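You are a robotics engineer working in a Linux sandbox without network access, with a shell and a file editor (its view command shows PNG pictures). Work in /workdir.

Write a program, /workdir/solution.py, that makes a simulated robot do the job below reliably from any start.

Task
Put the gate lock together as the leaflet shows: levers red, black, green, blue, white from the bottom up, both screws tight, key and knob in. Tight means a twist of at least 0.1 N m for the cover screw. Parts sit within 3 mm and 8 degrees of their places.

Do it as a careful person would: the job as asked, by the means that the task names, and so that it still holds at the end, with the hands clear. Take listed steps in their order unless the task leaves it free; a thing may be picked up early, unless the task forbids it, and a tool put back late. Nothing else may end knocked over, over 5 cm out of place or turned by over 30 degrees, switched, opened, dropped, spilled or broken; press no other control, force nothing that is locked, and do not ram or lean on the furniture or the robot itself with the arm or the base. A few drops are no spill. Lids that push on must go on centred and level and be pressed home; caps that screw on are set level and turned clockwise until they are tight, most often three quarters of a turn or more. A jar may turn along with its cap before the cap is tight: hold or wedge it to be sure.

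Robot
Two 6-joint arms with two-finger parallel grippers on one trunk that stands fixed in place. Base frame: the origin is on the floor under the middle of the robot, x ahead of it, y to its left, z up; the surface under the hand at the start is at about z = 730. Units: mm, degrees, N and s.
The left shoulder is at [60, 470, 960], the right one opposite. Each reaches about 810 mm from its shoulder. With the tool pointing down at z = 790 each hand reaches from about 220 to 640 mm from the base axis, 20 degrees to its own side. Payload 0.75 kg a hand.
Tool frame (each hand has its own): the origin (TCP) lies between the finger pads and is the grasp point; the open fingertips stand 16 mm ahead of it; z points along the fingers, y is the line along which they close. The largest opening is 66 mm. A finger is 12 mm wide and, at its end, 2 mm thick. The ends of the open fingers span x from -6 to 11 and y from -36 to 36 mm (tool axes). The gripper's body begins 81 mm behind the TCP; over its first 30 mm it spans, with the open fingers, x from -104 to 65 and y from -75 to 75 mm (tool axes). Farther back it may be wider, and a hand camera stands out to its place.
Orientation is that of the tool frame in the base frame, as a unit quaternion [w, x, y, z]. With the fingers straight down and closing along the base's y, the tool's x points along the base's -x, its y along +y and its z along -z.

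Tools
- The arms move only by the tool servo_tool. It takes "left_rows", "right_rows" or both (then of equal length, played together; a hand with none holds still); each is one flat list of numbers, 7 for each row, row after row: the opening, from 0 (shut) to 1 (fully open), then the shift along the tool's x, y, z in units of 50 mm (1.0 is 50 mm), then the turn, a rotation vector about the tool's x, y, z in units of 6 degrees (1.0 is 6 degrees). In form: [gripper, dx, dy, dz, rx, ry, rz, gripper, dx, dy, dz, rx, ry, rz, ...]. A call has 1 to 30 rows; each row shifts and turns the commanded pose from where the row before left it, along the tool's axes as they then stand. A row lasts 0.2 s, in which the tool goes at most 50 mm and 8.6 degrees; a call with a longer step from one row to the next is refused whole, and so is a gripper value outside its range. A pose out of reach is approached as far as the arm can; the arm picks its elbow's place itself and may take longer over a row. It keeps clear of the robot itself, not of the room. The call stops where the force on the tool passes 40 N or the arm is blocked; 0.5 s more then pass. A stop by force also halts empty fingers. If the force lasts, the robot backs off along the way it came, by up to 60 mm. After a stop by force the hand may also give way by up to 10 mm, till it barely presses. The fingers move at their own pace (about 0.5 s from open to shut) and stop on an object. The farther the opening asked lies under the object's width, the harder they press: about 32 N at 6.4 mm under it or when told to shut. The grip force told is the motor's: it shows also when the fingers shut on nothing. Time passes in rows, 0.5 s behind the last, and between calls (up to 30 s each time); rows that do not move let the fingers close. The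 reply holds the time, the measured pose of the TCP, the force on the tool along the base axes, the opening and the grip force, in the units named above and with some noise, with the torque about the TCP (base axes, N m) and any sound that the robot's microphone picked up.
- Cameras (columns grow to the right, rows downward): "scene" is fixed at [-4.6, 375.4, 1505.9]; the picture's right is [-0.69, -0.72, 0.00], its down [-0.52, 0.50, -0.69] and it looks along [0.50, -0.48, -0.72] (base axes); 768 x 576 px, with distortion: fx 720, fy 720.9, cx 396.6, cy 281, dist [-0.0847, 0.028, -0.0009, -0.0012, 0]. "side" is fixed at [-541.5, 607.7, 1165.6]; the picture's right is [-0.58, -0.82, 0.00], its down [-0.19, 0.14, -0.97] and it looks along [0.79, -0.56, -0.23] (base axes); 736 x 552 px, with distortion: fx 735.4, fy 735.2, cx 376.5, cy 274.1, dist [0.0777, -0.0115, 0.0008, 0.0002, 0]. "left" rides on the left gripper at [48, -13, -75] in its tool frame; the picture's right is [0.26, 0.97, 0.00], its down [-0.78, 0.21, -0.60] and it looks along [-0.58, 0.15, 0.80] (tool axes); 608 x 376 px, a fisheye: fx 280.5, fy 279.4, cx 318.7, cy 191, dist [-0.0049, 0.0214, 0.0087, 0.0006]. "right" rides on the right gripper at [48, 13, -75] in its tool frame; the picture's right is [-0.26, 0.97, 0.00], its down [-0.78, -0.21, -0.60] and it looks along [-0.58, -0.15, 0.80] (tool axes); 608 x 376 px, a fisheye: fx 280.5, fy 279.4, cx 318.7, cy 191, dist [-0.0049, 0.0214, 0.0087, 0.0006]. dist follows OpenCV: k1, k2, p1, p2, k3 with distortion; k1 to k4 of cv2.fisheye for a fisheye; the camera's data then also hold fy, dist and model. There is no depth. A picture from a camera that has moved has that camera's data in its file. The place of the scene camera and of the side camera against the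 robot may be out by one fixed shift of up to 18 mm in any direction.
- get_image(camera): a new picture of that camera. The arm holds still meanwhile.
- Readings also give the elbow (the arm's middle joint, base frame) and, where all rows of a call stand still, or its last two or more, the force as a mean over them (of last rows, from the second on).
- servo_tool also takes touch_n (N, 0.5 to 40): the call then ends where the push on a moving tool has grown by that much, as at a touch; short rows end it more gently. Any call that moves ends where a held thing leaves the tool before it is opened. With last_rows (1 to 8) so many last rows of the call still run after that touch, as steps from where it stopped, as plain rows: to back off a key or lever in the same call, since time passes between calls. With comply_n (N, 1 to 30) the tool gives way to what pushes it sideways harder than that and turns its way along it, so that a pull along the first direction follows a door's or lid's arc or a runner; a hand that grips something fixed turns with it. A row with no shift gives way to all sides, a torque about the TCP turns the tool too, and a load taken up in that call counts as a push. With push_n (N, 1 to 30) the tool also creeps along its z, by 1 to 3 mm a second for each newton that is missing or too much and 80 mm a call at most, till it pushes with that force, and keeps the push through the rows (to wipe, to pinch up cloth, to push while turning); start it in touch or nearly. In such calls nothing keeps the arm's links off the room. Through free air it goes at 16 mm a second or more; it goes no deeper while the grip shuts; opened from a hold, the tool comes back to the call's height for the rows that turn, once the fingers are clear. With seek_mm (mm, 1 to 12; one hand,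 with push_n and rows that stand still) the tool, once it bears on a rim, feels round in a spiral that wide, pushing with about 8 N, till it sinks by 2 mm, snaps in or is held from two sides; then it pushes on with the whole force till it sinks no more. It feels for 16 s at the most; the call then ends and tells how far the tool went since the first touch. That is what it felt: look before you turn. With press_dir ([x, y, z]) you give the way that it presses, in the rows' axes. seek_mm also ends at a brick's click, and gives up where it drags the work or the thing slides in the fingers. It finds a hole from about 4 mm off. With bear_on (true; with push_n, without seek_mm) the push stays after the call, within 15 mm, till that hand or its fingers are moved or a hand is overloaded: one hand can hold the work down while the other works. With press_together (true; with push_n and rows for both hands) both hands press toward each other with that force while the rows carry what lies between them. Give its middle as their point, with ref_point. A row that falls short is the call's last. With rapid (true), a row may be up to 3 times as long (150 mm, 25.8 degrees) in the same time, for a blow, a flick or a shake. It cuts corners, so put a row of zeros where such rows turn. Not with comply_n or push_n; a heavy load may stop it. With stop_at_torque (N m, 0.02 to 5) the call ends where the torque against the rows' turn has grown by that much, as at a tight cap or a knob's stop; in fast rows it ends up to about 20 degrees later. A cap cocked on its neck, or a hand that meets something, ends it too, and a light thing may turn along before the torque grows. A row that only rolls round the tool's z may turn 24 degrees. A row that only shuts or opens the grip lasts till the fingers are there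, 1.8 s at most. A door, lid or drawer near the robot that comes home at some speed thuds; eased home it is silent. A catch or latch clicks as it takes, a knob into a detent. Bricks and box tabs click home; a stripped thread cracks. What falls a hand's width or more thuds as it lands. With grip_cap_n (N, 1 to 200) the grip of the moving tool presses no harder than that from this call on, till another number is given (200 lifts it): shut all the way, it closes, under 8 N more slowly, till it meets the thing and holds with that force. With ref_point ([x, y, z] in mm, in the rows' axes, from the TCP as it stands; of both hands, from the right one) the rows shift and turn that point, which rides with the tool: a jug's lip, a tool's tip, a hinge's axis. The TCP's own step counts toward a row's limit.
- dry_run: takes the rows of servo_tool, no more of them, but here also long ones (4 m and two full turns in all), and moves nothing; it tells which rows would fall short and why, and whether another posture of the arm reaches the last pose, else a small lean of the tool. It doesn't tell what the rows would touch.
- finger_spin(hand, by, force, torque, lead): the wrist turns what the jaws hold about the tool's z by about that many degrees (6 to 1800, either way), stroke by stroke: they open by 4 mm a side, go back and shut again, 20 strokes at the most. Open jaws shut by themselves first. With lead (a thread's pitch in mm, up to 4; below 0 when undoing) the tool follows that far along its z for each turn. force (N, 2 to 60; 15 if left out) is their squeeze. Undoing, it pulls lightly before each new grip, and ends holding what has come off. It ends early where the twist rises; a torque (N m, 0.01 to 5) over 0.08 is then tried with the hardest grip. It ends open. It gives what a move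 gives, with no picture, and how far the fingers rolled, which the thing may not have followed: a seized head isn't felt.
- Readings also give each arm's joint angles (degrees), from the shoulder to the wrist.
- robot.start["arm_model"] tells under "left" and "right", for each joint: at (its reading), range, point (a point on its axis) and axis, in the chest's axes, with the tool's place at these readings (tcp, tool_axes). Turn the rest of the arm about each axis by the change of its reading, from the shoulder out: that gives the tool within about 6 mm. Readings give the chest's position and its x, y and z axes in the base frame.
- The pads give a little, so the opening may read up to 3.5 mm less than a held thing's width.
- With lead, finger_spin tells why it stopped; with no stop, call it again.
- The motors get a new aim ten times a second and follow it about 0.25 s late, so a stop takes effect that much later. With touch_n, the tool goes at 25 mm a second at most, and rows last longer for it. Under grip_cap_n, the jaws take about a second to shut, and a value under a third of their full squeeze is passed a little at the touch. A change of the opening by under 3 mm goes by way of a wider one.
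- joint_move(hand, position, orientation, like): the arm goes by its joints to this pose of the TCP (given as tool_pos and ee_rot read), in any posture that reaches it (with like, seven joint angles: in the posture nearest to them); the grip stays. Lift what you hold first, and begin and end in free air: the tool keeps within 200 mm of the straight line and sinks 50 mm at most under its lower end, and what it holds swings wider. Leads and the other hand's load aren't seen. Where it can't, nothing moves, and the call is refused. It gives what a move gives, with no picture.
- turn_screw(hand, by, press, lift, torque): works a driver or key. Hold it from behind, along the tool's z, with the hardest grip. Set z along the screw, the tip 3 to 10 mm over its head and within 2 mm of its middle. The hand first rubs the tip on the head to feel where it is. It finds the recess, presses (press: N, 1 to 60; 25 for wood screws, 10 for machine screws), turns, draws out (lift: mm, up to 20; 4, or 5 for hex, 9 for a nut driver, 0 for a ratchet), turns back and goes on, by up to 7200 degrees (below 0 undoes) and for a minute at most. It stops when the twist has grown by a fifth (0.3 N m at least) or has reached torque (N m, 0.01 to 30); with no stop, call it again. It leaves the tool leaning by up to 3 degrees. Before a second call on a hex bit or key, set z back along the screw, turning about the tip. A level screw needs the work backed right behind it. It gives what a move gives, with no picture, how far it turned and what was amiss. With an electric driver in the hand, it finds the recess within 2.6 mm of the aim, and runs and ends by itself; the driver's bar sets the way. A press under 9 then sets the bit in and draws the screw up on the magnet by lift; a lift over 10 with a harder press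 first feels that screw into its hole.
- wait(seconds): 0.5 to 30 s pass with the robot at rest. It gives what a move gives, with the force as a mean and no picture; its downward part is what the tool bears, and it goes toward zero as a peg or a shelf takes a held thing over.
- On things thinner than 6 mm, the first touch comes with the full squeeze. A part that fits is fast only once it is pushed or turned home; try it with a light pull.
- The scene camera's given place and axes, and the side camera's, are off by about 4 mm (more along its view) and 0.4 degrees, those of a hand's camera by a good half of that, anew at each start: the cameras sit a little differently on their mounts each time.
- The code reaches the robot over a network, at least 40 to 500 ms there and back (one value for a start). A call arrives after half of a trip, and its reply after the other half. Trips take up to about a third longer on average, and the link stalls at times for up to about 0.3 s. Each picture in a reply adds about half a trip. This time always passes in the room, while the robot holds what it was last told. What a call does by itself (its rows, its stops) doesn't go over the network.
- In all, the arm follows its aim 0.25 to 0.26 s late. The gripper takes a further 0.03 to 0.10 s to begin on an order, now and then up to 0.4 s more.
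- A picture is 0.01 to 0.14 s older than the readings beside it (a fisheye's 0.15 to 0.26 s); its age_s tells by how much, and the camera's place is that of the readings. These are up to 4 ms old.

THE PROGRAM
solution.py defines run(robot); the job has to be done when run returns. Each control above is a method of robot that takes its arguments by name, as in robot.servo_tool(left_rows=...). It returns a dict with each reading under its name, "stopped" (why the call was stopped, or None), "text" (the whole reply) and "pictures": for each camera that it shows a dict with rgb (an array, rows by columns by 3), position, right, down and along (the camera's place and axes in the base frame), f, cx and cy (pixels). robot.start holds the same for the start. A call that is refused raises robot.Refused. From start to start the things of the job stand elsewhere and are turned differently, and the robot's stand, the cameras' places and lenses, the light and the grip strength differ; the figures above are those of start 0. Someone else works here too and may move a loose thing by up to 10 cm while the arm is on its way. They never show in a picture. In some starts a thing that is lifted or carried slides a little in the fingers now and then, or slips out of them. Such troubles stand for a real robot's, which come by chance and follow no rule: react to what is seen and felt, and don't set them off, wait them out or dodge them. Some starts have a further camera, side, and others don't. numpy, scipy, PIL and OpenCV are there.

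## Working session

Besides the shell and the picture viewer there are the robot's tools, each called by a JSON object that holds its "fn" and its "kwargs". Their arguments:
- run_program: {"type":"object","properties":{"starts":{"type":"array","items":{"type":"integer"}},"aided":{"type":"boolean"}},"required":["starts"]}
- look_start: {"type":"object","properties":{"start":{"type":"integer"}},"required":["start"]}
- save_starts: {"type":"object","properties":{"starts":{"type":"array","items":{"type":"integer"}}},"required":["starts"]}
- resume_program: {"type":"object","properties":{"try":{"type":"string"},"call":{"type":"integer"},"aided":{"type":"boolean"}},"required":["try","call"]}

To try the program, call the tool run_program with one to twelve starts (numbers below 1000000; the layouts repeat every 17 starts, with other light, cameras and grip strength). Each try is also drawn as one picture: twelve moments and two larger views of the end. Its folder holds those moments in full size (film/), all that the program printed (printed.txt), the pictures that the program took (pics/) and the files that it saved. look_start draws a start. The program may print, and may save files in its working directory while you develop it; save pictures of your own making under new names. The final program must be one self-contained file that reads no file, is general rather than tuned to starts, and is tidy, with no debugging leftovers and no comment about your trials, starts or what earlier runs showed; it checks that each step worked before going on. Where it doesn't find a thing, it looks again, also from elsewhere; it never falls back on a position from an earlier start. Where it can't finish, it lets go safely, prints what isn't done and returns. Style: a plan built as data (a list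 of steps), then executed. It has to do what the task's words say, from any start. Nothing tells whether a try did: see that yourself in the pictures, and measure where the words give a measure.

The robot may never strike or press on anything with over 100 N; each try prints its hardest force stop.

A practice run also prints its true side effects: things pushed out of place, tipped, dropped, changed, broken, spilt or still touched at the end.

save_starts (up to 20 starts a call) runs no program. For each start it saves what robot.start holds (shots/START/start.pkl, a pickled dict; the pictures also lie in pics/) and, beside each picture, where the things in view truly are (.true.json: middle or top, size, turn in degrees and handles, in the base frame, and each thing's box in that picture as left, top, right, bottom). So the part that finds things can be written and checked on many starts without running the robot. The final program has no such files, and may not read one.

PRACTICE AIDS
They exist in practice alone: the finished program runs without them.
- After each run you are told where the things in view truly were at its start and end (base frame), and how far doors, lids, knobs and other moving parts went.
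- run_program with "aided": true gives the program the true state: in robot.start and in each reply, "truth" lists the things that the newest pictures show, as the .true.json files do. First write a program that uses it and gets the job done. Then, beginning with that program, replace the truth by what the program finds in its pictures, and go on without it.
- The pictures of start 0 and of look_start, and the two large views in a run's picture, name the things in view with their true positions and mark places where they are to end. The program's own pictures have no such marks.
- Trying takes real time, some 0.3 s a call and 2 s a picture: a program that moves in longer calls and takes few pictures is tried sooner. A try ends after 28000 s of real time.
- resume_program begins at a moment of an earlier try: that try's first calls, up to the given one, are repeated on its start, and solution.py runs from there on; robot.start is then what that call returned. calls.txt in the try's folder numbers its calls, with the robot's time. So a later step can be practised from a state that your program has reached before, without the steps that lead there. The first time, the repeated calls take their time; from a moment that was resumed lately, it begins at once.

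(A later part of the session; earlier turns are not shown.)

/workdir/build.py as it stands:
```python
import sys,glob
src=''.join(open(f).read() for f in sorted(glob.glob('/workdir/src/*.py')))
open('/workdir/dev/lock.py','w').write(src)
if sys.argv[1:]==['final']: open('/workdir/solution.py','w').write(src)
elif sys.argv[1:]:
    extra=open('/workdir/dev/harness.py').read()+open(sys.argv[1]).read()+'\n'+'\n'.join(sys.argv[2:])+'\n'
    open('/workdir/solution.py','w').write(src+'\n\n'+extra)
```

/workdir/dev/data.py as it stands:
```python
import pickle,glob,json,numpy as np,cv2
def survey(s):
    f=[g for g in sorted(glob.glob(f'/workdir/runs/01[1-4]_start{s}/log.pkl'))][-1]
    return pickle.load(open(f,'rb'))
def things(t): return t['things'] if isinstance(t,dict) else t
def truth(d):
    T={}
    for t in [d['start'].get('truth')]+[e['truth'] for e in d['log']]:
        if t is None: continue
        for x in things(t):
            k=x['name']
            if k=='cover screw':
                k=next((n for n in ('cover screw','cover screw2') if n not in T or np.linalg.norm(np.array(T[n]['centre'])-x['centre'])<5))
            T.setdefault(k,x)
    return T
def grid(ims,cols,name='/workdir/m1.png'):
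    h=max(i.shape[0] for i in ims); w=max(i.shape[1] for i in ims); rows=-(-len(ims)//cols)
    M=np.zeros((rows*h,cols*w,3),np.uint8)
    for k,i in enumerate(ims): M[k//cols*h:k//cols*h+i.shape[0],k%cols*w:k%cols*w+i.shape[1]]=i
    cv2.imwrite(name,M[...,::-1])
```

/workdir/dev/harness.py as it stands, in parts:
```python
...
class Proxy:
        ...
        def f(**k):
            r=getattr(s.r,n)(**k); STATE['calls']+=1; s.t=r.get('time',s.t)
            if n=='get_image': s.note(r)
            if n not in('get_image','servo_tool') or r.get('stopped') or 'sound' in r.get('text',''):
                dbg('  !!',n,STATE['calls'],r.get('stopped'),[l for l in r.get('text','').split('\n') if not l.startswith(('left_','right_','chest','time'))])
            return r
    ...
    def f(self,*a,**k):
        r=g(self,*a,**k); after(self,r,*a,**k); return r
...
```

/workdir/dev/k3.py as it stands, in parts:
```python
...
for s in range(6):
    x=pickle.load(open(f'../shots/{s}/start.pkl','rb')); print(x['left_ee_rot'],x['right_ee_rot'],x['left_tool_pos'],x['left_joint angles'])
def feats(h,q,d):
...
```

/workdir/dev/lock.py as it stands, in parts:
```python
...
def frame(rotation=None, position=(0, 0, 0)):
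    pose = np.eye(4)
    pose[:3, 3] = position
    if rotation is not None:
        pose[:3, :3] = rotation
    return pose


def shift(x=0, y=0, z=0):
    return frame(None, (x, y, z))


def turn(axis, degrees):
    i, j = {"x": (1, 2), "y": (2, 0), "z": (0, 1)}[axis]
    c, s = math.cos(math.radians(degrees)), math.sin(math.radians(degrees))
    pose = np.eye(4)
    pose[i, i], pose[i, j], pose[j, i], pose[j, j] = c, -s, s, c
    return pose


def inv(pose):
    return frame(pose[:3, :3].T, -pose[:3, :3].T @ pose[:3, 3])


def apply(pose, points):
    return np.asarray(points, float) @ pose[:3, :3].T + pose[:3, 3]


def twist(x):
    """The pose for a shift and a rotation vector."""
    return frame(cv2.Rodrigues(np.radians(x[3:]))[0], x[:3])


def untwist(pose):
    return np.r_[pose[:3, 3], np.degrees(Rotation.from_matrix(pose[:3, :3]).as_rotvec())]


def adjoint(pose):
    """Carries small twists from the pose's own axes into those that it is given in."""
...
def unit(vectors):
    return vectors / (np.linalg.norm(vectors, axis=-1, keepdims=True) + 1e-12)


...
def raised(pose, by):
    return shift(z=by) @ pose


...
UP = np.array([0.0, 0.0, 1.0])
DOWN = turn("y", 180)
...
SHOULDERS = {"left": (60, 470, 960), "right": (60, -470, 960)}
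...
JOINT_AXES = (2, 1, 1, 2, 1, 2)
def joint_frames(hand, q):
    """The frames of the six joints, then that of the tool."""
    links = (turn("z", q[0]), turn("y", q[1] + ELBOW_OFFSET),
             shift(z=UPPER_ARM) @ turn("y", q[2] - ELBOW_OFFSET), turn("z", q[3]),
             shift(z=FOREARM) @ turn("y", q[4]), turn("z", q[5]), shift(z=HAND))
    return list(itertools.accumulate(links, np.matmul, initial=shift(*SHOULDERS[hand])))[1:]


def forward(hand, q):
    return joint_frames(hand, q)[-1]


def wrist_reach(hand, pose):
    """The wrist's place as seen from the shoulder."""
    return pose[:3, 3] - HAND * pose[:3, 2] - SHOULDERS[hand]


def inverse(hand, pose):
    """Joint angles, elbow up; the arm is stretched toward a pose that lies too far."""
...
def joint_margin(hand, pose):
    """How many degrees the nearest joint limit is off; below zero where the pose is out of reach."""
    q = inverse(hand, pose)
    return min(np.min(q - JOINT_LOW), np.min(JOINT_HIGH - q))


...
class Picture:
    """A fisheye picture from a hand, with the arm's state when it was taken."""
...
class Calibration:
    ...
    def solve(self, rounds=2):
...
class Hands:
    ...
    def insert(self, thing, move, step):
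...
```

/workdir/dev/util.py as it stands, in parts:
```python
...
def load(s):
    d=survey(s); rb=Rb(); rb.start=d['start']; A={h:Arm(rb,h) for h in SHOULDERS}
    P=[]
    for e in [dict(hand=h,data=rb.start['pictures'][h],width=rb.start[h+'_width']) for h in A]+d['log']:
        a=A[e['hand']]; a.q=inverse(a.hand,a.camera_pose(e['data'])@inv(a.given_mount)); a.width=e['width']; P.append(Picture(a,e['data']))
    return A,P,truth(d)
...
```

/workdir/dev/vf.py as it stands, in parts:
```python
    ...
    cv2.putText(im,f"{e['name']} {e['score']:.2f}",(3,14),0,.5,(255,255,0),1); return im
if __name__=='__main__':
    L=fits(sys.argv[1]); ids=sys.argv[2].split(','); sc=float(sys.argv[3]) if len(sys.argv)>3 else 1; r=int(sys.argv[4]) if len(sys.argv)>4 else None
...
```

```bash
cd /workdir; cat > src/50_arm.py <<'EOF'


# ---------------------------------------------------------------- the arms

OPENING = 66.0
# Unknown errors of an arm: joint zeros, give under load, the hand's seat and the shoulder's place.
ERROR_SIGMA = np.r_[1.5, 1.5, 1.5, 3, 3, 3, 0.01, 0.6, 0.6, 1, 1, 0.01, 0.4, 0.4, 0.4, 0.2, 0.2, 0.2, 2, 2, 3]


def joint_twists(hand, q):
    """The twist that a degree of each joint gives (6 x 6, base axes), and the weight that each bears."""
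    frames = joint_frames(hand, q)
    axes = np.array([f[:3, k] for f, k in zip(frames, JOINT_AXES)])
    places = np.array([f[:3, 3] for f in frames[:6]])
    masses = ((1, 0.35, places[2]), (3, 0.35, places[4]), (5, 0.8, apply(frames[6], (0, 0, -120))))
    levers = sum(mass * (np.arange(6) <= last)[:, None] * (place - places) for last, mass, place in masses)
    load = (levers[:, 0] * axes[:, 1] - levers[:, 1] * axes[:, 0]) / 600
    return np.r_[np.radians(np.cross(places, axes)).T, axes.T], load


class Lag:
    """A Kalman filter for how far the soft joints trail their aim.

    Its state: each joint's friction, sag and drift, and how far the robot's own aim lies from ours.
    """
    FRICTION = np.array([0.18, 0.22, 0.2, 0.14, 0.26, 0.12])
    SAG = np.array([0.0, 1.25, 0.85, 1.0, 1.0, 0.0])

    def __init__(self, hand):
        self.hand = hand
        self.state = np.r_[np.ones(6), -self.SAG, np.zeros(12)]
        self.covariance = np.diag(np.r_[np.full(6, 0.2), np.full(6, 0.2), np.full(6, 0.1), np.zeros(6)] ** 2)

    def terms(self, q, direction):
        twists, load = joint_twists(self.hand, q)
        friction = direction * (self.FRICTION + 0.6 * np.abs(load))
        steady = np.linalg.solve(twists.T @ twists + 1e-3 * np.eye(6), twists.T)
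        return np.c_[np.diag(friction), np.diag(load), np.eye(6), steady]

    def predict(self, q, direction):
        return self.terms(q, direction) @ self.state

    def lose_aim(self, q):
        """The robot's aim is only known to within the joints' friction."""
        spread = joint_twists(self.hand, q)[0] * (0.1, 0.3, 0.2, 0.1, 0.15, 0.1)
        self.state[18:], self.covariance[18:], self.covariance[:, 18:] = 0, 0, 0
        self.covariance[18:, 18:] = spread @ spread.T

    def drift(self, share):
        self.covariance[12:18, 12:18] += share * np.diag([0.03, 0.12, 0.12, 0.1, 0.1, 0.1]) ** 2

    def learn(self, q, direction, lag, moving, turned):
        terms = self.terms(q, direction)[moving]
        jitter = terms[:, 18:] @ adjoint(forward(self.hand, q)) * np.repeat([0.5, 0.2 if turned else 0.02], 3)
        spread = self.covariance @ terms.T
        gain = spread @ np.linalg.inv(terms @ spread + jitter @ jitter.T + 0.03**2 * np.eye(len(terms)))
        self.state += gain @ np.clip(lag[moving] - terms @ self.state, -1, 1)
        self.covariance -= gain @ spread.T


class Arm:
    """One arm. Joint angles are as the readings tell them; poses are true ones, after calibration."""

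    def __init__(self, robot, hand):
        self.robot, self.hand = robot, hand
        self.errors = np.zeros(len(ERROR_SIGMA))
        self.read(robot.start)
        self.given_mount = inv(forward(hand, self.q)) @ self.camera_pose(robot.start["pictures"][hand])
        self.mount = self.given_mount
        self.opening, self.held = OPENING, None
        self.lag = Lag(hand)
        self.direction = np.array([0, 0.5, 0.5, 0, 0, 0])
        self.guess_aim()

    @staticmethod
    def camera_pose(data):
        axes = Rotation.from_matrix(np.array([data["right"], data["down"], data["along"]]).T)
        return frame(axes.as_matrix(), data["position"])

    def read(self, reply):
        """The joint readings are coarse; the tool's position refines them."""
        q = np.delete(np.array(reply[self.hand + "_joint angles"], float), 2)
        pose = forward(self.hand, q)
        slopes = (adjoint(shift(*-pose[:3, 3])) @ joint_twists(self.hand, q)[0])[:3]
        misfit = np.array(reply[self.hand + "_tool_pos"]) - pose[:3, 3]
        self.q = q + slopes.T @ np.linalg.solve(slopes @ slopes.T + 2 * np.eye(3), misfit)
        self.width = reply[self.hand + "_width"]
        self.force = np.array(reply[self.hand + "_force"])
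        self.reply = reply

    def look(self):
        data = self.robot.get_image(camera=self.hand)["pictures"][self.hand]
        self.q = inverse(self.hand, self.camera_pose(data) @ inv(self.given_mount))
        return Picture(self, data)

    def true_pose(self, q):
        e = self.errors
        bent = q + e[:6] + e[6:12] * joint_twists(self.hand, q)[1]
        return shift(*e[18:]) @ forward(self.hand, bent) @ twist(e[12:18])

    def error_twists(self, q):
        """The twist of the tool that each of the errors gives, in base axes."""
        twists, load = joint_twists(self.hand, q)
        return np.c_[twists, twists * load, adjoint(self.true_pose(q)), np.eye(6)[:, :3]]

    @property
    def pose(self):
        return self.true_pose(self.q)

    def joints(self, pose):
        e = self.errors
        bent = inverse(self.hand, shift(*-e[18:]) @ pose @ inv(twist(e[12:18])))
        return bent - e[:6] - e[6:12] * joint_twists(self.hand, bent - e[:6])[1]

    def offset_to(self, pose):
        return pose[:3, 3] - self.pose[:3, 3]

    def aim_for(self, q):
        return q + self.lag.predict(q, self.direction)

    def guess_aim(self):
        self.lag.lose_aim(self.q)
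        self.aim = self.aim_for(self.q)

    def send(self, aims, rest=0, **options):
        """Play joint aims as rows of the tool. Returns why the robot stopped, or None."""
        rows = []
        for aim in aims:
            step = np.round(untwist(inv(forward(self.hand, self.aim)) @ forward(self.hand, aim)), 6)
            rows.append([self.opening / OPENING, *step[:3] / 50, *step[3:] / 6])
            self.aim = aim
        rows += [[self.opening / OPENING] + [0] * 6] * rest
        for k in range(0, len(rows), 30):
            flat = [float(value) for row in rows[k:k + 30] for value in row]
            self.read(self.robot.servo_tool(**{self.hand + "_rows": flat}, **options))
            if self.reply["stopped"]:
                self.direction = np.zeros(6)
                self.guess_aim()
                break
        return self.reply["stopped"]

    def follow(self, path, pace=48, rest=0):
        """Go through joint angles at pace mm a row, taking up each joint's friction where it turns back."""
        start, q, aims, run = self.q, self.q, [], np.zeros(6)
        for goal in path:
            change = goal - q
            direction = np.where(np.abs(change) > 0.03, np.sign(change), self.direction)
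            run = np.where(direction == self.direction, run, 0) + change
            self.direction = direction
            aims += self.rows_between(aims[-1] if aims else self.aim, q, goal, pace)
            q = goal
        stopped = self.send(aims, rest)
        if not stopped:
            self.lag.drift(min(1.0, 0.03 + np.abs(self.q - start).max() / 30))
            moving = (run + self.q - q) * self.direction > 0.1
            self.lag.learn(self.q, self.direction, self.aim - self.q, moving, turned=True)
        return stopped

    def rows_between(self, aim, start, goal, pace):
        poses = [forward(self.hand, q) for q in (start, goal)]
        count = max(1, math.ceil(np.linalg.norm(poses[1][:3, 3] - poses[0][:3, 3]) / pace - 0.01))
        first, last = self.aim_for(start), self.aim_for(goal)
        while True:
            aims = list(np.linspace(first, last, count + 1)[1:])
            poses = [forward(self.hand, q) for q in [aim] + aims]
            steps = np.array([untwist(inv(a) @ b) for a, b in zip(poses, poses[1:])])
            over = np.maximum(np.linalg.norm(steps[:, :3], axis=1) / 49, np.linalg.norm(steps[:, 3:], axis=1) / 8.5)
            if over.max() <= 1:
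                return aims
            if count > 2 and over[0] > 1 > 1.5 * over[1:].max():
                middle = (aim + first) / 2
                return [middle] + self.rows_between(middle, start, goal, pace)
            count = max(count + 1, int(count * over[1:].max(initial=1)))

    def line(self, *poses, **options):
        """Move along straight lines through the poses."""
        path, here = [], self.pose
        for pose in poses:
            step = untwist(inv(here) @ pose)
            count = max(1, math.ceil(np.linalg.norm(step[:3]) / 45))
            path += [self.joints(here @ twist(step * k / count)) for k in range(1, count + 1)]
            here = pose
        return self.follow(path, **options)

    def glide(self, *offsets, pace=10, rest=0):
        """Shift the aim through these offsets without turning it, which the arm follows most exactly."""
        here, aim, start = self.pose, forward(self.hand, self.aim), self.q
        places = [forward(self.hand, self.joints(shift(*offset) @ here))[:3, 3] for offset in ((0, 0, 0), *offsets)]
        steps = [np.linspace(a, b, math.ceil(np.linalg.norm(b - a) / pace + 1e-6) + 1)[1:] - places[0]
                 for a, b in zip(places, places[1:])]
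        stopped = self.send([inverse(self.hand, shift(*step) @ aim) for step in np.concatenate(steps)], rest)
        self.direction = np.where(np.abs(self.q - start) > 0.1, np.sign(self.q - start), self.direction)
        return stopped

    def stride(self, pose):
        """A step back from a pose. Coming in along it, each joint turns the way that it will on going down."""
        outward = unit(wrist_reach(self.hand, pose) * (1, 1, 0))
        stretching = np.sign(wrist_reach(self.hand, pose)[2] - 5)
        return 4 * UP + 0.6 * stretching * outward + 1.0 * np.cross(UP, outward)

    def grip(self, opening):
        self.opening = float(np.clip(opening, 0, OPENING))
        return self.send([], rest=1)
EOF
python3 build.py; cd dev; cat > sim.py <<'EOF'
from util import *
class Sim:
    def __init__(s,seed,hand):
        s.r=np.random.default_rng(seed); s.h=hand; r=s.r
        s.f0=np.array([0.2,0.22,0.2,0.14,0.28,0.12])*np.exp(r.normal(size=6)*.2); s.f1=0.6*np.exp(r.normal(size=6)*.15); s.sag=np.array([0,1.25,.85,1,1,0])*np.exp(r.normal(size=6)*.12)
        s.side=r.normal(size=6)*np.array([0,.1,.1,.1,.12,.02]); s.ph=r.normal(size=6)*2
        s.C=shift(380,200*np.sign(SHOULDERS[hand][1]),1000)@DOWN; s.q=inverse(hand,s.C); s.n=np.eye(4); s.t=0; s.calls=0
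        s.tick(s.C,8); s.start=s.reply(); 
        cam=forward(hand,s.q); s.start['pictures']={hand:dict(right=cam[:3,0],down=cam[:3,1],along=cam[:3,2],position=cam[:3,3])}
    def tick(s,P,dt):
        a=inverse(s.h,P); ld=joint_twists(s.h,s.q)[1]; f=s.f0+s.f1*np.abs(ld); c=a+s.sag*ld+s.side*np.sin(np.radians(s.q[5])+s.ph)
        s.q=np.clip(s.q,c-f,c+f); s.q=c+(s.q-c)*np.exp(-dt/16); s.t+=dt
    def reply(s):
        return {s.h+'_joint angles':np.round(np.insert(s.q,2,0),1),s.h+'_tool_pos':np.round(forward(s.h,s.q)[:3,3]+s.r.normal(size=3)*.05,1),s.h+'_width':66,s.h+'_force':[0,0,0],'stopped':None}
    def servo_tool(s,**k):
        rows=np.array(k[s.h+'_rows']).reshape(-1,7); s.calls+=1
        assert np.linalg.norm(rows[:,1:4],axis=1).max()<=1 and np.linalg.norm(rows[:,4:],axis=1).max()*6<=8.6
        if np.abs(rows[:,1:]).max()>1e-3: s.n=twist(np.r_[s.r.normal(size=3)*.45,s.r.normal(size=3)*.17*(np.abs(rows[:,4:]).max()>1e-4)])
        s.tick(s.C@s.n if False else s.last if hasattr(s,'last') else s.C,.3)
        for row in rows:
            s.C=s.C@twist(np.r_[row[1:4]*50,row[4:]*6]); s.tick(s.C@s.n,.2)
        s.last=s.C@s.n; s.tick(s.last,.3); return s.reply()
def trial(strategy,n=30,m=6):
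    out=[]
    for seed in range(n):
        h=('left','right')[seed%2]; S=Sim(seed,h); a=Arm(S,h); r=np.random.default_rng(seed+100)
        for k in range(m):
            while True:
                G=shift(r.uniform(350,500),r.uniform(-200,0),r.uniform(775,800))@turn('z',r.choice([-90,90,0,40]))@turn('y',-r.choice([0,10,28,35]))@DOWN
                if joint_margin(h,G)>4 and joint_margin(h,raised(G,60))>2: break
            a.follow([a.joints(shift(r.uniform(300,500),np.sign(SHOULDERS[h][1])*r.uniform(150,400),850)@DOWN)])
            out.append(strategy(a,S,G,r))
    return np.array(out)
def err(a,S,G): 
    e=forward(a.hand,S.q)[:3,3]-G[:3,3]; o=unit((G[:3,3]-SHOULDERS[a.hand])*(1,1,0)); return np.array([e@o,e@np.cross(UP,o),e[2]])
def mk(n,lead,fb,vis=0.8,stepdown=6):
    def st(a,S,G,r):
        G0=shift(*r.normal(size=3)*vis)@G; s=a.stride(G); c0=S.calls
        a.follow([a.joints(raised(G0,80)),a.joints(shift(*(n+lead)*s)@G0),a.joints(shift(*n*s)@G0)],rest=1); e0=err(a,S,shift(*n*s)@G0)
        S.tick(S.last,1.5); a.q=S.q.copy()
        off=a.offset_to(G)+n*s
        if np.linalg.norm(off[:2])>1.5 or abs(off[2])>3:
            a.line(shift(*(n+lead)*s)@G,shift(*n*s)@G,pace=20)
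        e1=err(a,S,shift(*n*s)@G)
        for k in range(n-1,-1,-1): a.glide(a.offset_to(G)+k*s)
        e2=err(a,S,G); E=[]
        for k in range(5):
            a.glide(a.offset_to(G)*(fb,fb,0)-stepdown*UP); E.append(err(a,S,G))
        c=S.calls-c0; P=a.pose; U=[]
        a.line(raised(P,6),pace=10); U=err(a,S,raised(P,6)); a.line(raised(P,40),pace=20)
        return np.r_[e0,e1,e2,E[0][:2],E[4][:2],U,c]
    return st
if __name__=='__main__':
  for args in ((2,2,0),(2,2,.6),(3,2,.6),(3,2,1)):
    o=trial(mk(*args)); print(args,'rms',np.sqrt((o**2).mean(0)),'\n     p95',np.percentile(abs(o),95,axis=0))
EOF
OMP_NUM_THREADS=1 python3 sim.py
```

```text
(2, 2, 0) rms [0.78 0.72 1.17 0.78 0.67 1.2  1.16 0.55 1.58 1.16 0.57 1.44 0.85 1.14 0.57 1.39 8.44] 
     p95 [1.66 1.44 2.48 1.36 1.28 2.35 2.53 1.   3.72 2.36 1.03 2.87 1.52 2.57 1.11 2.59 9.  ]
(2, 2, 0.6) rms [0.77 0.72 1.17 0.78 0.66 1.21 1.21 0.54 1.68 1.33 0.55 1.71 0.7  1.15 0.54 1.34 8.44] 
     p95 [1.63 1.45 2.48 1.34 1.25 2.32 2.52 1.01 3.81 2.58 1.06 3.47 1.23 2.3  1.16 2.58 9.  ]
(3, 2, 0.6) rms [0.89 0.77 1.21 0.71 0.74 1.22 0.97 0.52 1.66 1.29 0.59 1.71 0.76 1.14 0.53 1.45 9.46] 
     p95 [ 1.65  1.54  2.39  1.25  1.31  2.66  2.08  1.01  3.56  2.63  1.21  3.47  1.27  2.63  1.03  3.28 10.  ]
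(3, 2, 1) rms [0.89 0.77 1.22 0.69 0.73 1.25 0.96 0.52 1.63 1.3  0.63 1.71 0.63 1.22 0.59 1.51 9.46] 
     p95 [ 1.64  1.57  2.39  1.25  1.28  2.66  2.    1.03  3.55  2.69  1.22  3.5   1.06  2.76  1.21  3.67 10.  ]
```

```bash
cd /workdir; ls; ls src dev runs; wc -l src/*; cat build.py
```

```text
build.py
dev
m1.png
m2.png
pics
runs
shots
solution.py
src
start0
dev:
__pycache__
bundle.py
c1.py
c2.py
c3.py
cal.pkl
cam.py
caseD.pkl
caseT.pkl
data.py
ex.py
f1.py
f2.py
harness.py
k1.py
k2.py
k3.py
kin.py
l1.py
l2.py
l3.py
l4.py
lock.py
models0.py
mont.py
openmask.pkl
p1.py
rackT.pkl
rect.py
s1.py
shape.py
showidx.py
showlog.py
sim.py
t1.py
t2.py
t3.py
t4.py
t5.py
t6.py
t7.py
t8.py
util.py
vf.py
x1.py
x2.py
x3.py
x4.py

runs:
002_start0
003_start0
004_start2
005_start2
005_start4
006_start2
007_start2
008_start2
009_start2
010_start2
011_start0
012_start1
013_start2
013_start3
013_start4
013_start5
013_start6
013_start7
013_start8
013_start9
014_start10
014_start11
014_start12
014_start13
014_start14
014_start15
014_start16
015_start1
016_start1
017_start1

src:
10_geometry.py
20_shapes.py
25_models.py
30_vision.py
50_arm.py
55_calibration.py
60_parts.py
70_scene.py
75_routes.py
80_skills.py
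90_plan.py
  137 src/10_geometry.py
  128 src/20_shapes.py
   89 src/25_models.py
  196 src/30_vision.py
  203 src/50_arm.py
   74 src/55_calibration.py
   70 src/60_parts.py
   58 src/70_scene.py
   67 src/75_routes.py
  126 src/80_skills.py
   38 src/90_plan.py
 1186 total
import sys,glob
src=''.join(open(f).read() for f in sorted(glob.glob('/workdir/src/*.py')))
open('/workdir/dev/lock.py','w').write(src)
if sys.argv[1:]==['final']: open('/workdir/solution.py','w').write(src)
elif sys.argv[1:]:
    extra=open('/workdir/dev/harness.py').read()+open(sys.argv[1]).read()+'\n'+'\n'.join(sys.argv[2:])+'\n'
    open('/workdir/solution.py','w').write(src+'\n\n'+extra)
```

```bash
cd /workdir; cat src/10_geometry.py src/20_shapes.py src/25_models.py
```

```text
"""Put the gate lock together with two arms, guided by the hand cameras.

Every thing is a small solid model that is found by its colours and then fitted to the edges in a
picture. The same fits calibrate the arms. Poses are 4x4 matrices, in mm and degrees.
"""
import itertools
import math
from dataclasses import dataclass, field

import cv2
import numpy as np
from scipy.spatial.transform import Rotation

TABLE = 730.0


# ---------------------------------------------------------------- geometry

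def frame(rotation=None, position=(0, 0, 0)):
    pose = np.eye(4)
    pose[:3, 3] = position
    if rotation is not None:
        pose[:3, :3] = rotation
    return pose


def shift(x=0, y=0, z=0):
    return frame(None, (x, y, z))


def turn(axis, degrees):
    i, j = {"x": (1, 2), "y": (2, 0), "z": (0, 1)}[axis]
    c, s = math.cos(math.radians(degrees)), math.sin(math.radians(degrees))
    pose = np.eye(4)
    pose[i, i], pose[i, j], pose[j, i], pose[j, j] = c, -s, s, c
    return pose


def inv(pose):
    return frame(pose[:3, :3].T, -pose[:3, :3].T @ pose[:3, 3])


def apply(pose, points):
    return np.asarray(points, float) @ pose[:3, :3].T + pose[:3, 3]


def twist(x):
    """The pose for a shift and a rotation vector."""
    return frame(cv2.Rodrigues(np.radians(x[3:]))[0], x[:3])


def untwist(pose):
    return np.r_[pose[:3, 3], np.degrees(Rotation.from_matrix(pose[:3, :3]).as_rotvec())]


def adjoint(pose):
    """Carries small twists from the pose's own axes into those that it is given in."""
    rotation = pose[:3, :3]
    matrix = np.zeros((6, 6))
    matrix[:3, :3] = matrix[3:, 3:] = rotation
    matrix[:3, 3:] = np.radians(np.cross(pose[:3, 3], rotation.T).T)
    return matrix


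def unit(vectors):
    return vectors / (np.linalg.norm(vectors, axis=-1, keepdims=True) + 1e-12)


def angle(a, b):
    return math.degrees(math.acos(np.clip(a @ b, -1, 1)))


def heading(pose):
    return math.degrees(math.atan2(pose[1, 0], pose[0, 0]))


def level(pose, height):
    return shift(*pose[:2, 3], height) @ turn("z", heading(pose))


def raised(pose, by):
    return shift(z=by) @ pose


def rescale(value, low, high):
    """0 at low, 1 at high, clipped."""
    return np.clip((value - low) / (high - low), 0, 1)


UP = np.array([0.0, 0.0, 1.0])
DOWN = turn("y", 180)


# ---------------------------------------------------------------- kinematics

SHOULDERS = {"left": (60, 470, 960), "right": (60, -470, 960)}
UPPER_ARM, FOREARM, HAND, ELBOW_OFFSET = 305.9, 300.0, 199.8, 11.3
JOINT_LOW = np.array([-170, -100, 28, -115, 12, -168])
JOINT_HIGH = np.array([170, 67, 140, 115, 121, 168])
JOINT_AXES = (2, 1, 1, 2, 1, 2)


def joint_frames(hand, q):
    """The frames of the six joints, then that of the tool."""
    links = (turn("z", q[0]), turn("y", q[1] + ELBOW_OFFSET),
             shift(z=UPPER_ARM) @ turn("y", q[2] - ELBOW_OFFSET), turn("z", q[3]),
             shift(z=FOREARM) @ turn("y", q[4]), turn("z", q[5]), shift(z=HAND))
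    return list(itertools.accumulate(links, np.matmul, initial=shift(*SHOULDERS[hand])))[1:]


def forward(hand, q):
    return joint_frames(hand, q)[-1]


def wrist_reach(hand, pose):
    """The wrist's place as seen from the shoulder."""
    return pose[:3, 3] - HAND * pose[:3, 2] - SHOULDERS[hand]


def inverse(hand, pose):
    """Joint angles, elbow up; the arm is stretched toward a pose that lies too far."""
    wrist = wrist_reach(hand, pose)
    d = np.clip(np.linalg.norm(wrist), 50, UPPER_ARM + FOREARM - 0.01)
    base = math.degrees(math.atan2(wrist[1], wrist[0]))
    lean = angle(unit(wrist), UP)
    upper = lean - math.degrees(math.acos((UPPER_ARM**2 + d * d - FOREARM**2) / (2 * UPPER_ARM * d)))
    lower = lean + math.degrees(math.acos((FOREARM**2 + d * d - UPPER_ARM**2) / (2 * FOREARM * d)))
    m = (turn("z", base) @ turn("y", lower))[:3, :3].T @ pose[:3, :3]
    return np.array([base, upper - ELBOW_OFFSET, lower - upper + ELBOW_OFFSET,
                     math.degrees(math.atan2(m[1, 2], m[0, 2])), angle(m[:, 2], UP),
                     math.degrees(math.atan2(m[2, 1], -m[2, 0]))])


def joint_margin(hand, pose):
    """How many degrees the nearest joint limit is off; below zero where the pose is out of reach."""
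    q = inverse(hand, pose)
    return min(np.min(q - JOINT_LOW), np.min(JOINT_HIGH - q))


# ---------------------------------------------------------------- solid models

def circle(x, y, radius, sides):
    a = np.arange(sides) * 2 * np.pi / sides
    radius *= 1 + (np.pi / sides) ** 2 / 3
    return np.c_[x + radius * np.cos(a), y + radius * np.sin(a)]


def prism(outline, z0, z1):
    return np.array([np.c_[outline, np.full(len(outline), z)] for z in (z0, z1)], float)


def box(x0, x1, y0, y1, z0, z1):
    return prism([(x0, y0), (x1, y0), (x1, y1), (x0, y1)], z0, z1)


def lathe(profile, x=0, y=0, sides=16):
    return np.array([np.c_[circle(x, y, r, sides), np.full(sides, z)] for r, z in profile])


def rod(x, y, radius, z0, z1, sides=16):
    return lathe([(radius, z0), (radius, z1)], x, y, sides)


def area_normal(ring):
    return np.cross(ring - ring[0], np.roll(ring, -1, 0) - ring[0]).sum(0)


class Shape:
    """Pieces, each a stack of rings and a kind: a material, "hole", "pit" or a flat "mark"."""

    def __init__(self, pieces, step=2.0):
        self.pieces = pieces
        lines, faces = [], []
        for rings, kind in pieces:
            if area_normal(rings[0]) @ (rings[-1] - rings[0]).mean(0) < 0:
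                rings = rings[:, ::-1]
            lines += self._lines(rings, kind)
            faces += self._faces(rings, kind)
        self.triangles, self.normals, self.signs, self.kinds = map(np.array, zip(*faces))
        start, end, first, second, marked = map(np.array, zip(*lines))
        lengths = np.linalg.norm(end - start, axis=1)
        counts = np.maximum(1, np.round(lengths / step)).astype(int)
        line = np.repeat(np.arange(len(counts)), counts)
        along = np.concatenate([(np.arange(n) + 0.5) / n for n in counts])
        self.points = start[line] + (end - start)[line] * along[:, None]
        self.tangents = unit(end - start)[line]
        self.lengths = (lengths / counts)[line]
        self.sides = first[line], second[line]
        self.sharp = (((first * second).sum(1) < 0.8) | marked)[line]
        solids = [rings for rings, kind in pieces if kind not in ("hole", "pit", "mark")]
        self.corners = np.concatenate([rings.reshape(-1, 3) for rings in solids])
        self.middle = (self.corners.min(0) + self.corners.max(0)) / 2
        self.radius = np.linalg.norm(self.corners - self.middle, axis=1).max()
        self.blocks = np.array([self._block(rings) for rings in solids])

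    @staticmethod
    def _normals(rings, kind):
        """Outward normals of the bottom cap, the side faces and the top cap."""
        following = np.roll(rings, -1, 1)
        sides = unit(np.cross(following[1:] - rings[:-1], rings[1:] - following[:-1]))
        top, bottom = unit(area_normal(rings[-1])), -unit(area_normal(rings[0]))
        return top if kind == "pit" else bottom, -sides if kind in ("hole", "pit") else sides, top

    def _lines(self, rings, kind):
        bottom, sides, top = self._normals(rings, kind)
        levels, n = rings.shape[:2]
        if kind == "mark":
            return [(rings[-1, j - 1], rings[-1, j], top, top, True) for j in range(n)]
        normals = np.concatenate([np.tile(bottom, (1, n, 1)), sides, np.tile(top, (1, n, 1))])
        return ([(rings[i, j], rings[i, (j + 1) % n], normals[i, j], normals[i + 1, j], False)
                 for i in range(levels) for j in range(n)]
                + [(rings[i, j], rings[i + 1, j], sides[i, j - 1], sides[i, j], False)
                   for i in range(levels - 1) for j in range(n)])

    def _faces(self, rings, kind):
        """Triangles with a sign: the caps of holes and pits cancel the faces that they lie in."""
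        if kind == "mark":
            return []
        bottom, sides, top = self._normals(rings, kind)
        levels, n = rings.shape[:2]
        faces = []
        for i, j in itertools.product(range(levels - 1), range(n)):
            a, b, c, d = rings[i, j], rings[i, (j + 1) % n], rings[i + 1, (j + 1) % n], rings[i + 1, j]
            faces += [((a, b, c), sides[i, j], 1, kind), ((a, c, d), sides[i, j], 1, kind)]
        for ring, normal, cut in ((rings[0], bottom, kind == "hole"), (rings[-1], top, kind in ("hole", "pit"))):
            areas = np.cross(ring[1:-1] - ring[0], ring[2:] - ring[0]) @ top
            faces += [((ring[0], ring[j], ring[j + 1]), normal, np.sign(area) * (-1 if cut else 1), kind)
                      for j, area in enumerate(areas, 1) if abs(area) > 1e-6]
        return faces

    @staticmethod
    def _block(rings):
        """A box around a piece (middle, half size, radius of its upright edges) for clearances."""
        low, high = rings.min((0, 1)), rings.max((0, 1))
        half = (high - low) / 2
        return np.r_[(low + high) / 2, half, half[0] if abs(half[0] - half[1]) < 0.01 < rings.shape[1] - 8 else 0]

    def hits(self, eye, points):
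        """Which faces, of those that are turned to the eye, lie between it and each point."""
        facing = np.flatnonzero(((eye - self.triangles[:, 0]) * self.normals).sum(1) > 0)
        corners = self.triangles[facing] - eye
        planes = np.cross(corners, np.roll(corners, -1, 1))
        volume = (planes[:, 0] * corners[:, 2]).sum(1)
        planes = (planes * np.sign(volume)[:, None, None]).astype(np.float32)
        rays = (points - eye - 0.7 * unit(points - eye) + (3e-4, 6e-4, 1e-4)).astype(np.float32)
        a, b, c = (rays @ planes[:, k].T for k in range(3))
        return facing, (a > 0) & (b > 0) & (c > 0) & (a + b + c > np.abs(volume).astype(np.float32))

    def hides(self, eye, points):
        facing, crossed = self.hits(eye, points)
        return crossed @ self.signs[facing].astype(np.float32) > 0.5

    def seen_edges(self, eye):
        view = unit(eye - self.points)
        a, b = ((view * normals).sum(1) for normals in self.sides)
        index = np.flatnonzero(np.where(self.sharp, (a > 0.03) | (b > 0.03), a * b < 0))
        return index[~self.hides(eye, self.points[index] + 0.15 * (self.sides[0] + self.sides[1])[index])]

    def distance(self, points):
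        """Rough distance of each point from the solid, below zero inside."""
        rounding = self.blocks[:, 6]
        d = np.abs(points[:, None] - self.blocks[:, :3]) - self.blocks[:, 3:6]
        dx, dy, dz = d[..., 0] + rounding, d[..., 1] + rounding, d[..., 2]
        flat = np.hypot(np.maximum(dx, 0), np.maximum(dy, 0)) + np.minimum(np.maximum(dx, dy), 0) - rounding
        return (np.hypot(np.maximum(flat, 0), np.maximum(dz, 0)) + np.minimum(np.maximum(flat, dz), 0)).min(1)


# The origin of each model lies in its bottom face. The case's x points to the end with the gaps.

CASE = Shape([
    (box(-85, 85, -60, -56, 0, 29), "dark"), (box(-85, 85, 56, 60, 0, 29), "dark"),
    (box(-85, -81, -56, 56, 0, 29), "dark"), (box(-81, 85, -56, 56, 0, 4), "dark"),
    (box(81, 85, -56, -16, 4, 29), "dark"), (box(81, 85, 12, 35, 4, 29), "dark"),
    (box(81, 85, 54.6, 56, 4, 29), "dark"),
    (rod(-68, 43, 7.6, 4, 29), "dark"), (rod(-68, 43, 2.6, 12, 29, 12), "pit"),
    (rod(66, -43, 7.6, 4, 29), "dark"), (rod(66, -43, 2.6, 12, 29, 12), "pit"),
    (lathe([(3.9, 4), (3.9, 35), (2.7, 37)], -40, -2), "dark"), (rod(2, -36, 1.9, 4, 27, 12), "dark"),
    (lathe([(3, 4), (3, 34.5), (1.8, 36.5)], 66, 23, 12), "dark"), (rod(-18, 32, 12, 0.6, 4, 24), "pit"),
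    (box(-48, -44.7, 24.4, 55.5, 4, 14), "dark"), (box(10.5, 30, 41.7, 44.8, 4, 14), "dark")], 2.5)

BOLT = Shape([
    (box(22, 78, -12.7, 12.7, 0, 24.5), "steel"), (box(-78, 22, -11.8, 11.8, 0, 3.5), "steel"),
    (box(-75, -47.4, -5, 5, 0, 3.5), "hole"), (box(-20.8, -15.2, -2.8, 2.8, 3.5, 23.5), "steel")])

LATCH = Shape([
    (prism([(30, 0), (72, 0), (72, 4), (57.6, 23.5), (30, 23.5)], -8.75, 8.75)[..., [0, 2, 1]], "steel"),
    (box(-72, 30, 2, 9.4, 0, 11), "steel"), (box(-72, -64.5, -21.4, 2, 0, 17), "steel")])

RING = Shape([(rod(0, 0, 9.2, 0, 9, 20), "brass"), (rod(0, 0, 2.75, 0, 9, 12), "hole")], 1.0)

FOLLOWER = Shape([
    (rod(0, 0, 10.2, 0, 24.5, 24), "brass"), (box(-4.3, 4.3, -4.3, 4.3, 0, 24.5), "hole"),
    (box(-16.2, -8.4, -10.5, 10.5, 6.2, 16.3), "brass")], 1.2)

KEYHOLE = np.r_[np.roll(circle(2, -36.3, 6.1, 12), 2, 0)[:-1], [(-1.1, -54.5), (5.1, -54.5)]]
COVER = Shape([
    (box(-85, 85, -60, 60, 0, 2.6), "dark"), (lathe([(16, 2.6), (16, 9.3), (13.1, 12.7)], -18, 32, 24), "brass"),
    (rod(-18, 32, 6.05, 0, 12.7), "hole"), (prism(KEYHOLE, 0, 2.6), "hole"),
    (rod(-68, 43, 3.4, 0, 2.6, 12), "hole"), (rod(66, -43, 3.4, 0, 2.6, 12), "hole"),
    (rod(-40, -2, 4.55, 0, 2.6, 12), "hole"), (rod(66, 23, 3.7, 0, 2.6, 12), "hole")])

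SCREW = Shape([(rod(0, 0, 2.8, 0, 20, 12), "steel"), (lathe([(5.5, 20), (5.5, 22.5), (4.6, 24)]), "steel")], 0.8)

KEY = Shape([
    (rod(0, 68, 17.8, -3, 3, 24)[..., [2, 0, 1]], "steel"), (rod(0, 68, 14, -3, 3, 24)[..., [2, 0, 1]], "hole"),
    (rod(0, 0, 4.5, 0, 51), "steel")], 1.5)

KNOB = Shape([
    (box(-4, 4, -4, 4, 0, 32), "steel"), (rod(0, 0, 10.5, 32, 44), "brass"),
    (lathe([(23 * math.cos(a), 58 + 17 * math.sin(a)) for a in np.radians(range(-60, 81, 20))], sides=24), "brass")],
    1.5)

KEY_BLOCK = Shape([(box(-50, 150, -27, 27, -6, 24), "wood")], 4)
RAILS = Shape([(box(2, 15, -130, 130, -14, 0), "wood"), (box(37, 50, -130, 130, -14, 0), "wood")], 4)

LEVER_THICKNESS = 3.6


def lever(belly, gate):
    """The origin lies in the pivot hole; the belly and the gate in the window differ by colour."""
    low, high = gate - 3.6, gate + 3.6
    body = [(-11, -15), (22.3, -15), (34.1, -15 - belly), (50.1, -15 - belly), (61.5, -15), (66, -15), (66, 15),
            (-11, 15)]
    window = [(30.1, -11.6), (38, -11.6), (38, low), (48.1, low), (48.1, -11.6), (56, -11.6), (56, 5.7),
              (48.1, 5.7), (48.1, high), (38, high), (38, 5.7), (30.1, 5.7)]
    top = LEVER_THICKNESS
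    return Shape([(prism(body, 0, top), "brass"), (rod(0, 0, 4.6, 0, top), "hole"), (prism(window, 0, top), "hole"),
                  (box(8.1, 25.9, -15, 15, top, top + 0.05), "mark")], 1.5)


def finger_pieces(side, grow=0.0):
    """One finger, its tip on the tool's middle plane: a wedge, a knuckle and a base."""
    g = grow
    wedge = np.array([[(22.8 + g, 7.3 - g, -57), (23.3 + g, 32.8 + g, -57), (-21.6 - g, 32.8 + g, -57),
                       (-27.6 - g, 7.3 - g, -57)],
                      [(8.8 + g, -g, 16 + g), (8.8 + g, 1.5 + g, 16 + g), (-1.2 - g, 1.5 + g, 16 + g),
                       (-1.2 - g, -g, 16 + g)]])
    knuckle = rod(18.8, -49.9, 8.8 + g, 7.3 - g, 25.7 + g, 20)[..., [0, 2, 1]]
    window = np.array([[(2.5, 1.75 + y, -1.6), (11, 6.1 + y, -45), (-13.3, 6.1 + y, -45)] for y in (0.01, -0.01)])
    pieces = [(wedge, "dark"), (knuckle, "dark"), (box(-22, 23, 7, 34, -90, -57), "dark"), (window, "mark")]
    return [(rings * (1, side, 1), kind) for rings, kind in pieces]


FINGERS = {side: Shape(finger_pieces(side), 1.5) for side in (-1, 1)}
FINGER_SHADOWS = {side: Shape(finger_pieces(side, 1.0)[:3], 50) for side in (-1, 1)}


def finger_pair(width):
    """The edges of both fingers that stand out well in the hand's own picture."""
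    shape = Shape([(rings + (0, side * width / 2, 0), kind) for side in (-1, 1) for rings, kind in finger_pieces(side)],
                  1.5)
    x, z = shape.points[:, 0], shape.points[:, 2]
    shape.lengths = shape.lengths * ((z > -36) | ((z > -50) & (x < -15)) | ((z > -57) & (x > 24)))
    return shape
```

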